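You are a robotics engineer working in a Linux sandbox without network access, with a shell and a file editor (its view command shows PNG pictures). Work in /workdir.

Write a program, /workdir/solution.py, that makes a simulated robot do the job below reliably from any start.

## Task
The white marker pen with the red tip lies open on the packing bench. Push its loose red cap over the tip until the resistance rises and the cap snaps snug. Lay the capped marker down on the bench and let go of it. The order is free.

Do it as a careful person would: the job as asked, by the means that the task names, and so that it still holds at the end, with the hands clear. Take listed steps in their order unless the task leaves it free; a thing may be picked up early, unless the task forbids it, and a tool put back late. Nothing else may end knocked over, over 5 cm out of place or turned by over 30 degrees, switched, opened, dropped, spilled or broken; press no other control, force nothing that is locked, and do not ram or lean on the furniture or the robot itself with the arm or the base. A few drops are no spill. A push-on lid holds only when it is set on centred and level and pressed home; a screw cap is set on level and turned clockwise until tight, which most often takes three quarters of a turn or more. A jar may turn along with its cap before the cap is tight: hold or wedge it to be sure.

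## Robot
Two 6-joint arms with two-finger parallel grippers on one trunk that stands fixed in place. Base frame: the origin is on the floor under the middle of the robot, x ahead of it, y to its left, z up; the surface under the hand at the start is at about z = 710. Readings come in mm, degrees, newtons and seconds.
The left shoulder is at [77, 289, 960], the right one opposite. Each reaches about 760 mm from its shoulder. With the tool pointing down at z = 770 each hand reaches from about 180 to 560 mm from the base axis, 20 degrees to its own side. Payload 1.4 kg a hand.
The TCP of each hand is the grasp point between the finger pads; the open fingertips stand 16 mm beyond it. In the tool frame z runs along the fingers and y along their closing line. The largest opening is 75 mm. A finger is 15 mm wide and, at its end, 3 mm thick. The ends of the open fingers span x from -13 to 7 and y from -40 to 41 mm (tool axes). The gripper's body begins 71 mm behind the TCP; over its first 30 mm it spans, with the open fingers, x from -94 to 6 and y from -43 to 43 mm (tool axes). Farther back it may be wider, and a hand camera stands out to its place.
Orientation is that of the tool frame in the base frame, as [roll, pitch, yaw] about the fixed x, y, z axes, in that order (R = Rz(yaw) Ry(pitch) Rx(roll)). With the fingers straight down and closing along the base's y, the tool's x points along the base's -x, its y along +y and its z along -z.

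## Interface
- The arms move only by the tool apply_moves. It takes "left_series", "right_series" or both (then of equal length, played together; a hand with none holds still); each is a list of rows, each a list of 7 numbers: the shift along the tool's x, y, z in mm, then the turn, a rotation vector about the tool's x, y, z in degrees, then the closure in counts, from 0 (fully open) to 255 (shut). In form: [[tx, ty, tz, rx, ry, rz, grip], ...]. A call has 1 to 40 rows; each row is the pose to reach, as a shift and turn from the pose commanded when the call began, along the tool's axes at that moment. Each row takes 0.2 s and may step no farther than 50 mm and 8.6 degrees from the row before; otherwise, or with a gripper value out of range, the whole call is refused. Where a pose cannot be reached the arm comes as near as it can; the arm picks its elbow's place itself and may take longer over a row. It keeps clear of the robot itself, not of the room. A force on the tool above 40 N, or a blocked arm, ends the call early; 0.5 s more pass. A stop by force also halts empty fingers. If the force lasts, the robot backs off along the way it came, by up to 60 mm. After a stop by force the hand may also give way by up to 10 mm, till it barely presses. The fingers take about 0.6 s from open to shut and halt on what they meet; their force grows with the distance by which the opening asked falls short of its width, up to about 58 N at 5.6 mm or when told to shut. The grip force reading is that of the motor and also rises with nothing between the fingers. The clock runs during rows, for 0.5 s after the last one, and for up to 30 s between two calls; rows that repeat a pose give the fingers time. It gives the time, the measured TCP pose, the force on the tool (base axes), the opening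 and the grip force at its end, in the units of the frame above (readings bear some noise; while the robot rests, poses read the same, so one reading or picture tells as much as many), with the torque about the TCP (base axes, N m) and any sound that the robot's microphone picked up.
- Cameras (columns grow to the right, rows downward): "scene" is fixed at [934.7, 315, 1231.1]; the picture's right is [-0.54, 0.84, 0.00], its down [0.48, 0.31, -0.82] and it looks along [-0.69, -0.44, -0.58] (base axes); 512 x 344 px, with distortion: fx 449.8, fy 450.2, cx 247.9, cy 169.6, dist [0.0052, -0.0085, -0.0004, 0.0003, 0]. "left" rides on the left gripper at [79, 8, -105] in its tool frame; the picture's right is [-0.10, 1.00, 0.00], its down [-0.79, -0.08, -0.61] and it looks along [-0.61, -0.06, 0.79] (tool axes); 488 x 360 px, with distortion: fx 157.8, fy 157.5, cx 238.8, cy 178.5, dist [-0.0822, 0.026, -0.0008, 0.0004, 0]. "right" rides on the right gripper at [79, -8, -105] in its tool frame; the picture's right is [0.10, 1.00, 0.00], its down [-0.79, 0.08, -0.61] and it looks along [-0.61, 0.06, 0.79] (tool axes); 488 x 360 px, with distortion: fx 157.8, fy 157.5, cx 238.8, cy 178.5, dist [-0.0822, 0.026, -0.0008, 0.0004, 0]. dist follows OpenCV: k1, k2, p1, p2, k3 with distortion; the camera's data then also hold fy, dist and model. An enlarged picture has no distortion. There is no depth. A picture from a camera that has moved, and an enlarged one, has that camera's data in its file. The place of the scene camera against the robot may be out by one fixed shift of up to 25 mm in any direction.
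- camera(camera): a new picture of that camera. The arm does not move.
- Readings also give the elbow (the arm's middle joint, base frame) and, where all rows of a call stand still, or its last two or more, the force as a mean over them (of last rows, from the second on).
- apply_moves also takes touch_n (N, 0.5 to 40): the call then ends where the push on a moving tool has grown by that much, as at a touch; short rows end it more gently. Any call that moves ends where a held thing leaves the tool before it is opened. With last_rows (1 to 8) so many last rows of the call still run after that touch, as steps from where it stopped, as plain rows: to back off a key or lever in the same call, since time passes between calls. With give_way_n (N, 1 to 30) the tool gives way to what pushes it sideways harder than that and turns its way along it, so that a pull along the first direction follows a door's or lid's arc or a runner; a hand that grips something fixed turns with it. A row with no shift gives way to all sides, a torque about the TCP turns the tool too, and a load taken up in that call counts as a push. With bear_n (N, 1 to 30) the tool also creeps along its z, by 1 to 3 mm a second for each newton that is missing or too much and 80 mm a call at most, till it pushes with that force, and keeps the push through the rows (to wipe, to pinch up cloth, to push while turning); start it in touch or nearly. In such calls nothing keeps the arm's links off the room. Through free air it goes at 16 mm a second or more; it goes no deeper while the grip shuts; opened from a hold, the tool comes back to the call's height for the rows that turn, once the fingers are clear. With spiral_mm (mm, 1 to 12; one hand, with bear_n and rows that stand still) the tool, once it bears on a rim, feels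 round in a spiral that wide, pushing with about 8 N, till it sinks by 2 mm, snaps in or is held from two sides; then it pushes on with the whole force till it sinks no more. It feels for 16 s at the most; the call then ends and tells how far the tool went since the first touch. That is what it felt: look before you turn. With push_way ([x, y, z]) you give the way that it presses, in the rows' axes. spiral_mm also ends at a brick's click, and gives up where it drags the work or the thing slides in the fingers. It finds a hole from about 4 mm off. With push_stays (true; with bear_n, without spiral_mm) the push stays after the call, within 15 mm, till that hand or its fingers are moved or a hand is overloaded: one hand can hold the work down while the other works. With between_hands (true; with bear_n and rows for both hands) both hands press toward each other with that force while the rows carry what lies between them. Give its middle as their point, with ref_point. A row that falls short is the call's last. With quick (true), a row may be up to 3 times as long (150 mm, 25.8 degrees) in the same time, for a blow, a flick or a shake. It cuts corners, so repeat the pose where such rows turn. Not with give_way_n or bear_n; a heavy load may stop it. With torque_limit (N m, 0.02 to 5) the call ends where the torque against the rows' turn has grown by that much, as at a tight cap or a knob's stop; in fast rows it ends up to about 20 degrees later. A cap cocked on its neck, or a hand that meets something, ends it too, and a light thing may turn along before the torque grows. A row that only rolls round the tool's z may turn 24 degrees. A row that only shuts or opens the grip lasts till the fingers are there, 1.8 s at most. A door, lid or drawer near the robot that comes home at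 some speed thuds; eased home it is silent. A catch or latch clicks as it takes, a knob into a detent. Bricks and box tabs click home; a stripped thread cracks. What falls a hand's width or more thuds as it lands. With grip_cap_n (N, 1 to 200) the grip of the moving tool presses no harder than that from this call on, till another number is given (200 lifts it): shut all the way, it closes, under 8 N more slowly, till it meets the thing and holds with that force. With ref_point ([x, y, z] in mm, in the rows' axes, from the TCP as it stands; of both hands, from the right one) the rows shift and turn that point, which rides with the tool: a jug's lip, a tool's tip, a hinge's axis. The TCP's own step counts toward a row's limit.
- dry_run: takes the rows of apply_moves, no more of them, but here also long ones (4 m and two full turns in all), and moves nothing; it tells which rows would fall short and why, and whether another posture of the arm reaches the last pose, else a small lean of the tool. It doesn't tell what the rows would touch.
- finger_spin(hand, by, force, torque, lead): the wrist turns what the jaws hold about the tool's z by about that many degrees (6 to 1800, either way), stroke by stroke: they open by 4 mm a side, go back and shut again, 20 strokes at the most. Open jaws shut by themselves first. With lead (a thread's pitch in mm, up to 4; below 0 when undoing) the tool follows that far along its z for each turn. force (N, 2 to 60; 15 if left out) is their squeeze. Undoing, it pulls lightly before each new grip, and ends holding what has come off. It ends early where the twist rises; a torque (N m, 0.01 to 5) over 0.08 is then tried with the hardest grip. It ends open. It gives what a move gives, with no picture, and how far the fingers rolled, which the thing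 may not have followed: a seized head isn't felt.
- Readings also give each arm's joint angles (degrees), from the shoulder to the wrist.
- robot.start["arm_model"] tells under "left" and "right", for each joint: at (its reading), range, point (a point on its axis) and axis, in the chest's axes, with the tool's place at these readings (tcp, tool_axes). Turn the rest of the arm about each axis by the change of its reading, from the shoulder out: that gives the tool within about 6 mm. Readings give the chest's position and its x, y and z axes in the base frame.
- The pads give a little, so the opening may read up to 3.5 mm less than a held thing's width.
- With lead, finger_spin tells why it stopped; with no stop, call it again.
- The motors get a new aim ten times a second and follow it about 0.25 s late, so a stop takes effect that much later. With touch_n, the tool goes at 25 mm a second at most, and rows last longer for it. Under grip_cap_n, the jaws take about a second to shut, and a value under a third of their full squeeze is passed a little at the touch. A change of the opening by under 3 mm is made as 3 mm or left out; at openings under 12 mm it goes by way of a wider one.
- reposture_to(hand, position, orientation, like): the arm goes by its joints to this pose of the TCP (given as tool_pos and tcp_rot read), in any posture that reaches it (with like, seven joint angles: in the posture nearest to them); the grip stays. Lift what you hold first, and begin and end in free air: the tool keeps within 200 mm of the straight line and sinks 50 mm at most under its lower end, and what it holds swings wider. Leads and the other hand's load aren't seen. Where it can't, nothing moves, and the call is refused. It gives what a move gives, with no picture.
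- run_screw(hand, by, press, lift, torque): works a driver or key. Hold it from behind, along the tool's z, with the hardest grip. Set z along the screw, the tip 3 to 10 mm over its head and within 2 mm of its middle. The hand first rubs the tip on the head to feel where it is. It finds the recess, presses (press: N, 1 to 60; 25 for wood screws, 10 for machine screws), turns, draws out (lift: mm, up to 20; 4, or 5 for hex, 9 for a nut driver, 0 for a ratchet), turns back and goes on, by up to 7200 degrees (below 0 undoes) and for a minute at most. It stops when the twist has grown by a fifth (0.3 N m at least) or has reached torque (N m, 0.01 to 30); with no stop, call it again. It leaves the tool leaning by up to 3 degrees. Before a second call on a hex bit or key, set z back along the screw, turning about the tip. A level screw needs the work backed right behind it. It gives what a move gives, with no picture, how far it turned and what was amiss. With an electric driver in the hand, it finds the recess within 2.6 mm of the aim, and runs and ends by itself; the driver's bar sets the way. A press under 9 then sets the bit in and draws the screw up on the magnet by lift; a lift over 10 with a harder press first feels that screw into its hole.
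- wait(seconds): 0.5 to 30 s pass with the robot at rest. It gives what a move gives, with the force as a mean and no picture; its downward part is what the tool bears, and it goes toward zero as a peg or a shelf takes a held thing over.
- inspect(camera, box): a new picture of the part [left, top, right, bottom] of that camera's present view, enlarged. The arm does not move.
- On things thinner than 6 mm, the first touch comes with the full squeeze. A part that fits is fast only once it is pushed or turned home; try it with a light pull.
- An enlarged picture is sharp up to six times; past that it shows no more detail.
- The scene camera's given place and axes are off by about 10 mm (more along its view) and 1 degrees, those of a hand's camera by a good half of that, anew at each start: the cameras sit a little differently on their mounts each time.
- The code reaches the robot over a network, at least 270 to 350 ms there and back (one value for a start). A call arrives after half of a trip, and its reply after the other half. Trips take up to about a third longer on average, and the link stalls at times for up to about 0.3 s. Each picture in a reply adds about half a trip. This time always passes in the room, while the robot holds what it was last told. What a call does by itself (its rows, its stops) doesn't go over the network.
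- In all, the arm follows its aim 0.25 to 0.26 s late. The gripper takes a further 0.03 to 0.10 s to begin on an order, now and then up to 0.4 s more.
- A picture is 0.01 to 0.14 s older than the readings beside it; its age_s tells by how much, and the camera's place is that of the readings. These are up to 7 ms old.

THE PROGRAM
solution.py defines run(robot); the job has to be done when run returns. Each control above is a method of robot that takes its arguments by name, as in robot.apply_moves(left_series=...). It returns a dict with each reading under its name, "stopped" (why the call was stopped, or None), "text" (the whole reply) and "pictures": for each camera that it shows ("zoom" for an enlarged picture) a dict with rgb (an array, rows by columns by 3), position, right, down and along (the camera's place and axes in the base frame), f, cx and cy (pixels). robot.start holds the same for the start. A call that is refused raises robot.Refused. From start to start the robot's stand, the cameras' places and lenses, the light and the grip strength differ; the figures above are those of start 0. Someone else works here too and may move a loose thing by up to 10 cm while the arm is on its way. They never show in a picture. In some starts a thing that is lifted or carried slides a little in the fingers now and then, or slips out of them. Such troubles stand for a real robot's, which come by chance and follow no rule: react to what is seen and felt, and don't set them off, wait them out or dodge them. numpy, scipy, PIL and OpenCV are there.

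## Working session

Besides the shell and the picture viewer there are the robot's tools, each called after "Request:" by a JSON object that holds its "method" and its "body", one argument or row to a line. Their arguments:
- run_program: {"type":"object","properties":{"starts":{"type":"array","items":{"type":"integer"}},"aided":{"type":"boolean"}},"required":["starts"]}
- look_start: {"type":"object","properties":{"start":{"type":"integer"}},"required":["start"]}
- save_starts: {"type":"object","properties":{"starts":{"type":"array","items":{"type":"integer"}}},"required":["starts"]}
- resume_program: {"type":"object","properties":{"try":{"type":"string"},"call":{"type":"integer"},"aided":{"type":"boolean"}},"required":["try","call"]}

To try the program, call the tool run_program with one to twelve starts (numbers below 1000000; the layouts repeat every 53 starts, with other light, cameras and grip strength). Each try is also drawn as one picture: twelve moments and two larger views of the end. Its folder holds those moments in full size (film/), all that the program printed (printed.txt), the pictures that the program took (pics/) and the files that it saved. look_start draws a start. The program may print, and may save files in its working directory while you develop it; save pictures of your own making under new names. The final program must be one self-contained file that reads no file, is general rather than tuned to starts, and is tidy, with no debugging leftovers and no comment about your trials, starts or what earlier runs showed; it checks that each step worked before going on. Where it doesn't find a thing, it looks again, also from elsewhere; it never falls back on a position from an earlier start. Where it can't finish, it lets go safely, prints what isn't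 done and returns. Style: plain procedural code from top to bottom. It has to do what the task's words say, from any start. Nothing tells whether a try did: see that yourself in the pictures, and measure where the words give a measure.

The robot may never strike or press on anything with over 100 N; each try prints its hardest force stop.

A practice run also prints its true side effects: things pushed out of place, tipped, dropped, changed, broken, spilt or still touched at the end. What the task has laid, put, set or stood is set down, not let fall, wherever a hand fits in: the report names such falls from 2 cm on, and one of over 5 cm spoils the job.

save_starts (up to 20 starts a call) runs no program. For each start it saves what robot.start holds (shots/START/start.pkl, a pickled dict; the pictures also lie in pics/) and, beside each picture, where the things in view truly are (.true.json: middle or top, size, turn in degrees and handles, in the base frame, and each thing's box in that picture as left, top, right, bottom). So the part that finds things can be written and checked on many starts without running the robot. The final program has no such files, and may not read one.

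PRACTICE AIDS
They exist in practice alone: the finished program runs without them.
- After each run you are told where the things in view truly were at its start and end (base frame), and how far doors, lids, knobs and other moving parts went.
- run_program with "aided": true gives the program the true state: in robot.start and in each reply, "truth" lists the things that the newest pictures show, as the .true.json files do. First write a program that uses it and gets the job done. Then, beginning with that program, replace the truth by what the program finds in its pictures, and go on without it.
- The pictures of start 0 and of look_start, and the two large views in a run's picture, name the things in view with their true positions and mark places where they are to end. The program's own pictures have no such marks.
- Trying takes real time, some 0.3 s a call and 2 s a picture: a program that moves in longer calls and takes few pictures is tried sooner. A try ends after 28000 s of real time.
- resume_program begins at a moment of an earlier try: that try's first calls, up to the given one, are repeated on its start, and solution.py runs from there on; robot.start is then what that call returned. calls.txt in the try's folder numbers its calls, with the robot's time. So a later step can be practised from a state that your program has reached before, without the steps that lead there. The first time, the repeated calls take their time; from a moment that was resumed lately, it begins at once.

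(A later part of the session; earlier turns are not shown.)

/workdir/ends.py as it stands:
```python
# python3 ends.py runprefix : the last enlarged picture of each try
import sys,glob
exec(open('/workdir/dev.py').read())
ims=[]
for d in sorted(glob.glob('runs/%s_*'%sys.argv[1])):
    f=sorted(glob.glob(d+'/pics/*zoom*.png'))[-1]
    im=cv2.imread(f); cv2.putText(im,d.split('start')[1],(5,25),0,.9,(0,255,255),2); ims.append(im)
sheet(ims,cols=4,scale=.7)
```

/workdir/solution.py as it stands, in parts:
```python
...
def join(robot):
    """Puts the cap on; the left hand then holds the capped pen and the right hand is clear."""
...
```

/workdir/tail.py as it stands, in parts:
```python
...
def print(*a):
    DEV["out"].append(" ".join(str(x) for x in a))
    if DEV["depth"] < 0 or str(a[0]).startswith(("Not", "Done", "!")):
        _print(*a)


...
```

View /workdir/m.png

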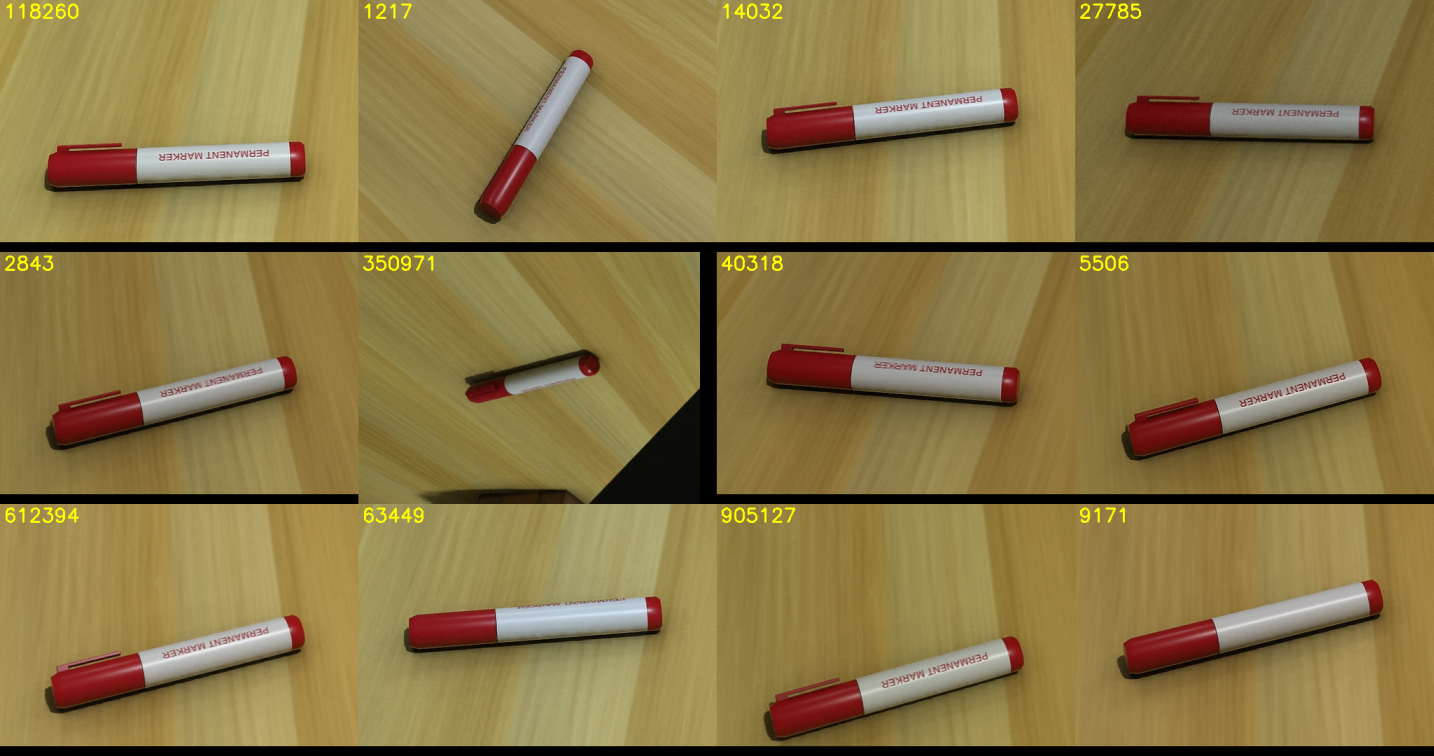

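View /workdir/runs/018_start350971/film.png

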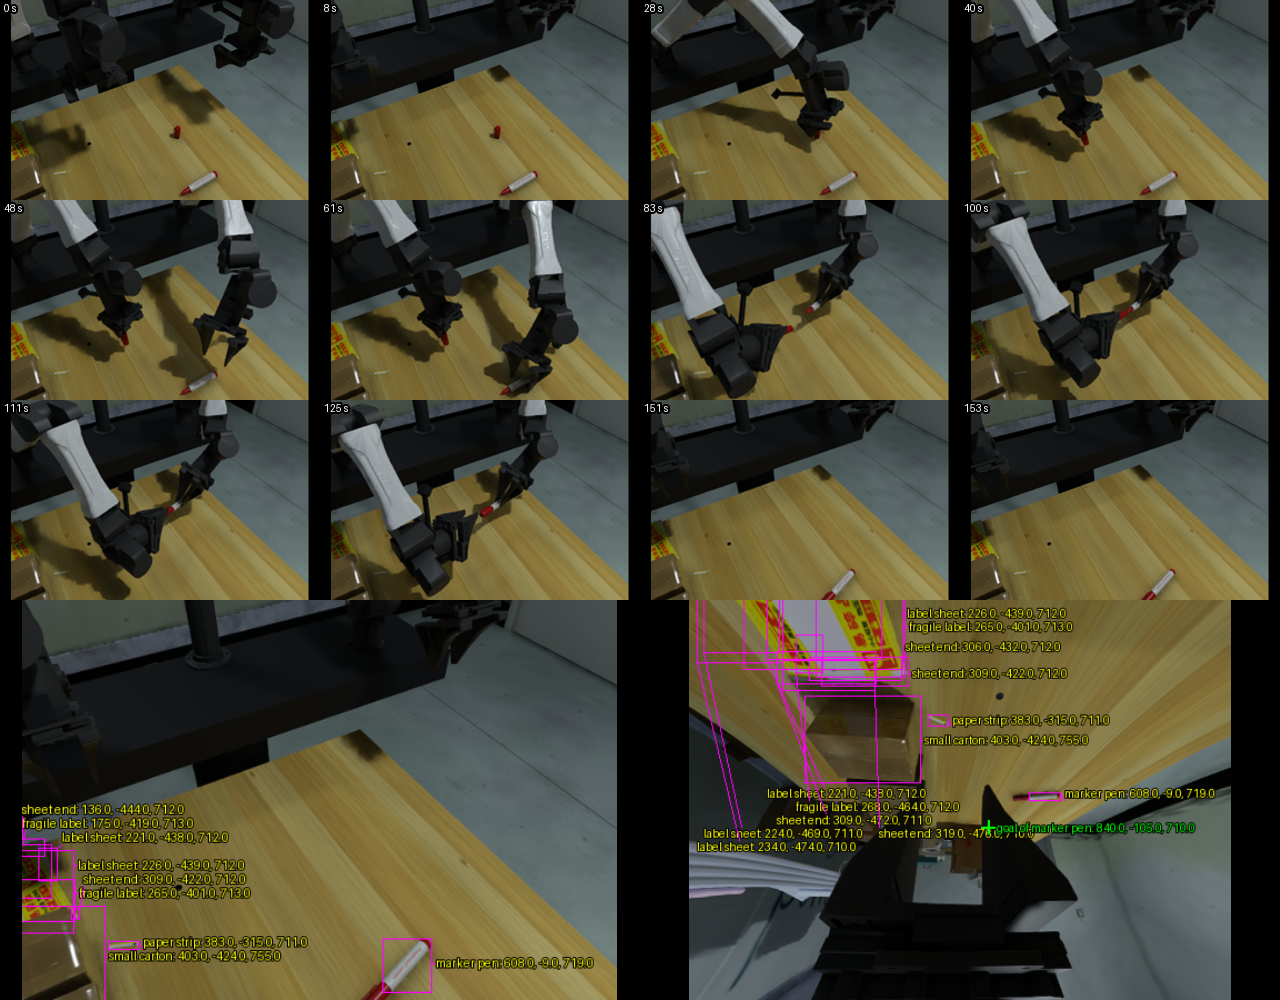

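Request:
{"method": "run_program", "body": {
  "starts": [1060,21203,265000,530003]
}}

```text
start 1060: the program ran to its end; ended at 157 s after 67 calls; force stops 0; side effects: none; picture: runs/019_start1060/film.png
truly, at the start (base frame, mm): marker pen middle [651.0, -10.0, 719.0], turned 180.0 degrees; paper strip middle [433.0, -315.0, 711.0], its own corners [[438.0, -296.0, 710.0], [423.0, -333.0, 710.0], [428.0, -335.0, 710.0], [443.0, -298.0, 710.0]], 100% lying open; marker cap middle [490.0, 29.0, 733.0], turned 180.0 degrees; fragile label middle [315.0, -401.0, 713.0], turned -169.0 degrees; small carton middle [453.0, -424.0, 755.0], turned -180.0 degrees; fragile label middle [225.0, -419.0, 713.0], turned -169.0 degrees; sheet end middle [359.0, -422.0, 712.0], turned to 0.0 degrees (shut -120.0, open 120.0); label sheet middle [276.0, -439.0, 712.0], turned -169.0 degrees; label sheet middle [271.0, -438.0, 712.0], turned -176.0 degrees; sheet end middle [186.0, -444.0, 712.0], turned to 0.0 degrees (shut -120.0, open 120.0); label sheet middle [274.0, -469.0, 711.0], turned -2.0 degrees; sheet end middle [193.0, -456.0, 712.0], turned to 0.0 degrees (shut -120.0, open 120.0); label sheet middle [284.0, -474.0, 710.0], turned -1.0 degrees; fragile label middle [227.0, -471.0, 712.0], turned -176.0 degrees; sheet end middle [359.0, -472.0, 711.0], turned to 0.0 degrees (shut -120.0, open 120.0); sheet end middle [369.0, -476.0, 710.0], turned to -0.0 degrees (shut -120.0, open 120.0)
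truly, at the end (base frame, mm): marker pen middle [662.0, -6.0, 719.0], turned -151.0 degrees; packing bench top [890.0, -105.0, 710.0], turned 180.0 degrees; fragile label middle [315.0, -401.0, 713.0], turned -169.0 degrees; fragile label middle [225.0, -419.0, 713.0], turned -169.0 degrees; label sheet middle [276.0, -439.0, 712.0], turned -169.0 degrees; label sheet middle [271.0, -438.0, 712.0], turned -176.0 degrees; sheet end middle [359.0, -422.0, 712.0], turned to 0.0 degrees (shut -120.0, open 120.0); paper strip middle [433.0, -315.0, 711.0], its own corners [[438.0, -296.0, 710.0], [423.0, -333.0, 710.0], [428.0, -335.0, 710.0], [443.0, -298.0, 710.0]], 100% lying open; sheet end middle [356.0, -432.0, 712.0], turned to 0.0 degrees (shut -120.0, open 120.0); fragile label middle [318.0, -464.0, 712.0], turned -176.0 degrees; sheet end middle [186.0, -444.0, 712.0], turned to 0.0 degrees (shut -120.0, open 120.0); small carton middle [453.0, -424.0, 755.0], turned -180.0 degrees; label sheet middle [274.0, -469.0, 711.0], turned -2.0 degrees; sheet end middle [193.0, -456.0, 712.0], turned to 0.0 degrees (shut -120.0, open 120.0); label sheet middle [284.0, -474.0, 710.0], turned -1.0 degrees; sheet end middle [189.0, -466.0, 711.0], turned to 0.0 degrees (shut -120.0, open 120.0)
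truly, parts that move: sheet end turns from -120 (shut) to 120 (open) degrees: 0 at the start, 0 to 0 on the way, 0 at the end; sheet end turns from -120 (shut) to 120 (open) degrees: 0 at the start, 0 to 0 on the way, 0 at the end; sheet end turns from -120 (shut) to 120 (open) degrees: 0 at the start, 0 to 0 on the way, 0 at the end; sheet end turns from -120 (shut) to 120 (open) degrees: 0 at the start, 0 to 0 on the way, 0 at the end; sheet end turns from -120 (shut) to 120 (open) degrees: -0 at the start, -0 to -0 on the way, -0 at the end; sheet end turns from -120 (shut) to 120 (open) degrees: 0 at the start, 0 to 0 on the way, 0 at the end; sheet end turns from -120 (shut) to 120 (open) degrees: -0 at the start, -0 to -0 on the way, -0 at the end; packing carton right flap turns from -90 (shut) to 60 (open) degrees: 5 at the start, 5 to 5 on the way, 5 at the end
Done: the marker is capped and lies on the bench.

start 21203: the program ran to its end; ended at 156 s after 65 calls; force stops 0; side effects: none; picture: runs/019_start21203/film.png
truly, at the start (base frame, mm): marker pen middle [651.0, -10.0, 719.0], turned 180.0 degrees; packing bench top [890.0, -105.0, 710.0], turned 180.0 degrees; paper strip middle [433.0, -315.0, 711.0], its own corners [[438.0, -296.0, 710.0], [423.0, -333.0, 710.0], [428.0, -335.0, 710.0], [443.0, -298.0, 710.0]], 100% lying open; marker cap middle [490.0, 29.0, 733.0], turned 180.0 degrees; fragile label middle [315.0, -401.0, 713.0], turned -169.0 degrees; small carton middle [453.0, -424.0, 755.0], turned -180.0 degrees; sheet end middle [359.0, -422.0, 712.0], turned to 0.0 degrees (shut -120.0, open 120.0); sheet end middle [356.0, -432.0, 712.0], turned to 0.0 degrees (shut -120.0, open 120.0); label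 sheet middle [276.0, -439.0, 712.0], turned -169.0 degrees; fragile label middle [225.0, -419.0, 713.0], turned -169.0 degrees; label sheet middle [271.0, -438.0, 712.0], turned -176.0 degrees; fragile label middle [318.0, -464.0, 712.0], turned -176.0 degrees; small carton middle [572.0, -420.0, 755.0], turned 179.0 degrees; sheet end middle [359.0, -472.0, 711.0], turned to 0.0 degrees (shut -120.0, open 120.0); sheet end middle [369.0, -476.0, 710.0], turned to -0.0 degrees (shut -120.0, open 120.0); label sheet middle [274.0, -469.0, 711.0], turned -2.0 degrees
truly, at the end (base frame, mm): marker pen middle [656.0, -12.0, 719.0], turned 29.0 degrees; packing bench top [890.0, -105.0, 710.0], turned 180.0 degrees; fragile label middle [315.0, -401.0, 713.0], turned -169.0 degrees; fragile label middle [225.0, -419.0, 713.0], turned -169.0 degrees; label sheet middle [276.0, -439.0, 712.0], turned -169.0 degrees; label sheet middle [271.0, -438.0, 712.0], turned -176.0 degrees; sheet end middle [359.0, -422.0, 712.0], turned to 0.0 degrees (shut -120.0, open 120.0); paper strip middle [433.0, -315.0, 711.0], its own corners [[438.0, -296.0, 710.0], [423.0, -333.0, 710.0], [428.0, -335.0, 710.0], [443.0, -298.0, 710.0]], 100% lying open; sheet end middle [356.0, -432.0, 712.0], turned to 0.0 degrees (shut -120.0, open 120.0); small carton middle [453.0, -424.0, 755.0], turned -180.0 degrees; fragile label middle [318.0, -464.0, 712.0], turned -176.0 degrees; label sheet middle [274.0, -469.0, 711.0], turned -2.0 degrees; label sheet middle [284.0, -474.0, 710.0], turned -1.0 degrees; sheet end middle [359.0, -472.0, 711.0], turned to 0.0 degrees (shut -120.0, open 120.0); sheet end middle [369.0, -476.0, 710.0], turned to -0.0 degrees (shut -120.0, open 120.0);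 fragile label middle [318.0, -500.0, 711.0], turned -2.0 degrees
truly, parts that move: sheet end turns from -120 (shut) to 120 (open) degrees: 0 at the start, 0 to 0 on the way, 0 at the end; sheet end turns from -120 (shut) to 120 (open) degrees: 0 at the start, 0 to 0 on the way, 0 at the end; sheet end turns from -120 (shut) to 120 (open) degrees: 0 at the start, 0 to 0 on the way, 0 at the end; sheet end turns from -120 (shut) to 120 (open) degrees: -0 at the start, -0 to -0 on the way, -0 at the end; packing carton right flap turns from -90 (shut) to 60 (open) degrees: 5 at the start, 5 to 5 on the way, 5 at the end; sheet end turns from -120 (shut) to 120 (open) degrees: 0 at the start, 0 to 0 on the way, 0 at the end; packing carton front flap turns from -90 (shut) to 60 (open) degrees: 6 at the start, 6 to 6 on the way, 6 at the end
Done: the marker is capped and lies on the bench.

start 265000: the program ran to its end; ended at 169 s after 76 calls; force stops 0; side effects: none; picture: runs/019_start265000/film.png
truly, at the start (base frame, mm): marker pen middle [651.0, -10.0, 719.0], turned 180.0 degrees; packing bench top [890.0, -105.0, 710.0], turned 180.0 degrees; paper strip middle [433.0, -315.0, 711.0], its own corners [[438.0, -296.0, 710.0], [423.0, -333.0, 710.0], [428.0, -335.0, 710.0], [443.0, -298.0, 710.0]], 100% lying open; marker cap middle [490.0, 29.0, 733.0], turned 180.0 degrees; fragile label middle [315.0, -401.0, 713.0], turned -169.0 degrees; small carton middle [453.0, -424.0, 755.0], turned -180.0 degrees; sheet end middle [359.0, -422.0, 712.0], turned to 0.0 degrees (shut -120.0, open 120.0); sheet end middle [356.0, -432.0, 712.0], turned to 0.0 degrees (shut -120.0, open 120.0); label sheet middle [276.0, -439.0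, 712.0], turned -169.0 degrees; fragile label middle [225.0, -419.0, 713.0], turned -169.0 degrees; label sheet middle [271.0, -438.0, 712.0], turned -176.0 degrees; small carton middle [572.0, -420.0, 755.0], turned 179.0 degrees; fragile label middle [318.0, -464.0, 712.0], turned -176.0 degrees; sheet end middle [359.0, -472.0, 711.0], turned to 0.0 degrees (shut -120.0, open 120.0); sheet end middle [369.0, -476.0, 710.0], turned to -0.0 degrees (shut -120.0, open 120.0); label sheet middle [274.0, -469.0, 711.0], turned -2.0 degrees
truly, at the end (base frame, mm): marker pen middle [658.0, -9.0, 719.0], turned -151.0 degrees; packing bench top [890.0, -105.0, 710.0], turned 180.0 degrees; fragile label middle [315.0, -401.0, 713.0], turned -169.0 degrees; fragile label middle [225.0, -419.0, 713.0], turned -169.0 degrees; label sheet middle [276.0, -439.0, 712.0], turned -169.0 degrees; label sheet middle [271.0, -438.0, 712.0], turned -176.0 degrees; sheet end middle [359.0, -422.0, 712.0], turned to 0.0 degrees (shut -120.0, open 120.0); paper strip middle [433.0, -315.0, 711.0], its own corners [[438.0, -296.0, 710.0], [423.0, -333.0, 710.0], [428.0, -335.0, 710.0], [443.0, -298.0, 710.0]], 100% lying open; sheet end middle [356.0, -432.0, 712.0], turned to 0.0 degrees (shut -120.0, open 120.0); small carton middle [453.0, -424.0, 755.0], turned -180.0 degrees; fragile label middle [318.0, -464.0, 712.0], turned -176.0 degrees; label sheet middle [274.0, -469.0, 711.0], turned -2.0 degrees; sheet end middle [186.0, -444.0, 712.0], turned to 0.0 degrees (shut -120.0, open 120.0); label sheet middle [284.0, -474.0, 710.0], turned -1.0 degrees; sheet end middle [193.0, -456.0, 712.0], turned to 0.0 degrees (shut -120.0, open 120.0); sheet end middle [359.0, -472.0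, 711.0], turned to 0.0 degrees (shut -120.0, open 120.0)
truly, parts that move: sheet end turns from -120 (shut) to 120 (open) degrees: 0 at the start, 0 to 0 on the way, 0 at the end; sheet end turns from -120 (shut) to 120 (open) degrees: 0 at the start, 0 to 0 on the way, 0 at the end; sheet end turns from -120 (shut) to 120 (open) degrees: 0 at the start, 0 to 0 on the way, 0 at the end; sheet end turns from -120 (shut) to 120 (open) degrees: -0 at the start, -0 to -0 on the way, -0 at the end; sheet end turns from -120 (shut) to 120 (open) degrees: 0 at the start, 0 to 0 on the way, 0 at the end; sheet end turns from -120 (shut) to 120 (open) degrees: 0 at the start, 0 to 0 on the way, 0 at the end; sheet end turns from -120 (shut) to 120 (open) degrees: 0 at the start, 0 to 0 on the way, 0 at the end; packing carton right flap turns from -90 (shut) to 60 (open) degrees: 5 at the start, 5 to 5 on the way, 5 at the end
Done: the marker is capped and lies on the bench.

start 530003: the program ran to its end; ended at 147 s after 65 calls; force stops 0; side effects: none; picture: runs/019_start530003/film.png
truly, at the start (base frame, mm): marker pen middle [651.0, -9.0, 719.0], turned -180.0 degrees; packing bench top [890.0, -105.0, 710.0], turned -180.0 degrees; marker cap middle [490.0, 29.0, 733.0], turned 180.0 degrees; paper strip middle [433.0, -315.0, 711.0], its own corners [[438.0, -295.0, 710.0], [423.0, -332.0, 710.0], [428.0, -335.0, 710.0], [443.0, -298.0, 710.0]], 100% lying open; fragile label middle [315.0, -401.0, 713.0], turned -169.0 degrees; fragile label middle [226.0, -419.0, 713.0], turned -169.0 degrees
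truly, at the end (base frame, mm): marker pen middle [658.0, -8.0, 719.0], turned -153.0 degrees; packing bench top [890.0, -105.0, 710.0], turned -180.0 degrees; fragile label middle [315.0, -401.0, 713.0], turned -169.0 degrees; fragile label middle [226.0, -419.0, 713.0], turned -169.0 degrees; label sheet middle [276.0, -439.0, 712.0], turned -169.0 degrees; label sheet middle [271.0, -438.0, 712.0], turned -176.0 degrees; sheet end middle [359.0, -422.0, 712.0], turned to 0.0 degrees (shut -120.0, open 120.0); paper strip middle [433.0, -315.0, 711.0], its own corners [[438.0, -295.0, 710.0], [423.0, -332.0, 710.0], [428.0, -335.0, 710.0], [443.0, -298.0, 710.0]], 100% lying open; sheet end middle [356.0, -432.0, 712.0], turned to 0.0 degrees (shut -120.0, open 120.0); small carton middle [453.0, -424.0, 755.0], turned -180.0 degrees; fragile label middle [318.0, -464.0, 712.0], turned -176.0 degrees; label sheet middle [274.0, -469.0, 711.0], turned -2.0 degrees; sheet end middle [186.0, -444.0, 712.0], turned to 0.0 degrees (shut -120.0, open 120.0); label sheet middle [284.0, -474.0, 710.0], turned -1.0 degrees; sheet end middle [193.0, -456.0, 712.0], turned to 0.0 degrees (shut -120.0, open 120.0); sheet end middle [359.0, -472.0, 711.0], turned to 0.0 degrees (shut -120.0, open 120.0)
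truly, parts that move: sheet end turns from -120 (shut) to 120 (open) degrees: 0 at the start, 0 to 0 on the way, 0 at the end; sheet end turns from -120 (shut) to 120 (open) degrees: 0 at the start, 0 to 0 on the way, 0 at the end; sheet end turns from -120 (shut) to 120 (open) degrees: 0 at the start, 0 to 0 on the way, 0 at the end; sheet end turns from -120 (shut) to 120 (open) degrees: 0 at the start, 0 to 0 on the way, 0 at the end; sheet end turns from -120 (shut) to 120 (open) degrees: 0 at the start, 0 to 0 on the way, 0 at the end; sheet end turns from -120 (shut) to 120 (open) degrees: -0 at the start, -0 to -0 on the way, -0 at the end; packing carton right flap turns from -90 (shut) to 60 (open) degrees: 5 at the start, 5 to 5 on the way, 5 at the end; sheet end turns from -120 (shut) to 120 (open) degrees: 0 at the start, 0 to 0 on the way, 0 at the end
Done: the marker is capped and lies on the bench.
```

```bash
cd /workdir && python3 ends.py 019; md5sum solution.py runs/019_start1060/solution.py; python3 - <<'E'
import glob,json
# the joining measurements of each final try: scene enlargements that directly follow a hand enlargement
for d in sorted(glob.glob('/workdir/runs/01[89]_*')):
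    c=[l.split()[-1] for l in open(d+'/calls.txt')]
    s=''.join({'inspect':'i','camera':'c','apply_moves':'m'}.get(x,'?') for x in c)
    print(d.split('start')[1].rjust(7), s)
E
```

```text
6db9b168bc74b0130100149c31d7014a  solution.py
6db9b168bc74b0130100149c31d7014a  runs/019_start1060/solution.py
 118260 iimmcimcimimimimmmmmcimcimimimmmmmmmmiimiimiimiimmmmmimmmmmmmmmmci
   1217 iimmcimcimimimimmmmcimcimimmimmmmmmmmiimiimiimiimmmmmimmmmmmmmmci
  14032 iimmcimcimimimimmmmmcimcimimimmmmmmmmiimiimiimiimmmmmimmmmmmmmmci
  27785 iimmcimcimimimimmmmcimcimmimmimmmmmmmmiimiimiimiimmmmmimmmmmmmmmci
   2843 iimmcimcimmimimmimmmmmcimcimimimmmmmmmmiimiimiimiimmmmmimmmmmmmmmmci
 350971 iimimcimcimimimimmmmmcimcimmimmimmmmmmmmiimiimiimiimmmmmimmmmmmmmmcici
  40318 iimmcimcimimimimmmmmcimcimimimmmmmmmiimiimiimiimmmmmimmmmmmmmmmci
   5506 iimmcimcimimimimmmmmcimcimimmimmmmmmmmiimiimiimiimmmmmimmmmmmmmmmci
 612394 iimmcimcimimmimmimmmmcimcimmimmimmmmmmmiimiimiimiimmmmmimmmmmmmmmci
  63449 iimmcimcimimimimmmmmcimcimimimmmmmmmmiimiimiimiimmmmmimmmmmmmmmmmci
 905127 iimmcimcimimimimmmmcimcimimmimmmmmmmmiimiimiimiimmmmmimmmmmmmmmmci
   9171 iimmcimcimimimimmmmcimcimimimmmmmmmmiimiimiimiimmmmmimmmmmmmmmci
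   1060 iimmcimcimimimimmmmmcimcimimimmmmmmmmiimiimiimiimmmmmimmmmmmmmmcici
  21203 iimmcimcimimimimmmmmcimcimimimmmmmmmmiimiimiimiimmmmmimmmmmmmmmci
 265000 iimmcimcimmimmimmimmmmcimcimimimmmmmmmmiimiimiimiimiimiimiimmmmmimmmmmmmmmci
 530003 iimmcimcimimimimmmmmcimcimimimmmmmmmmiimiimiimiimmmmmimmmmmmmmmci
```

View /workdir/m.png

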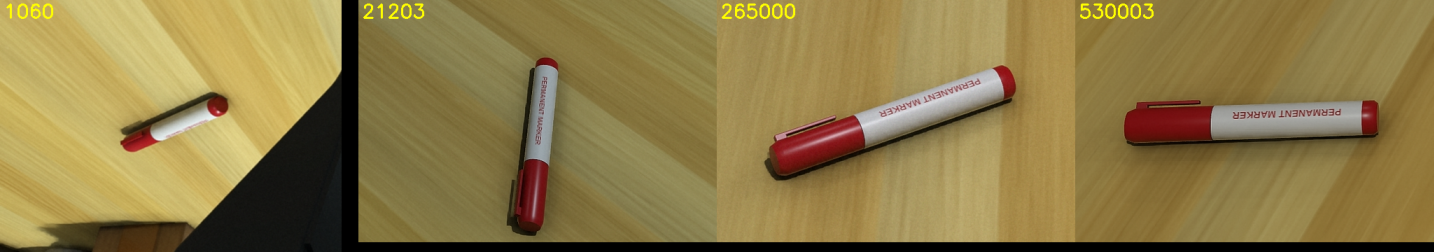

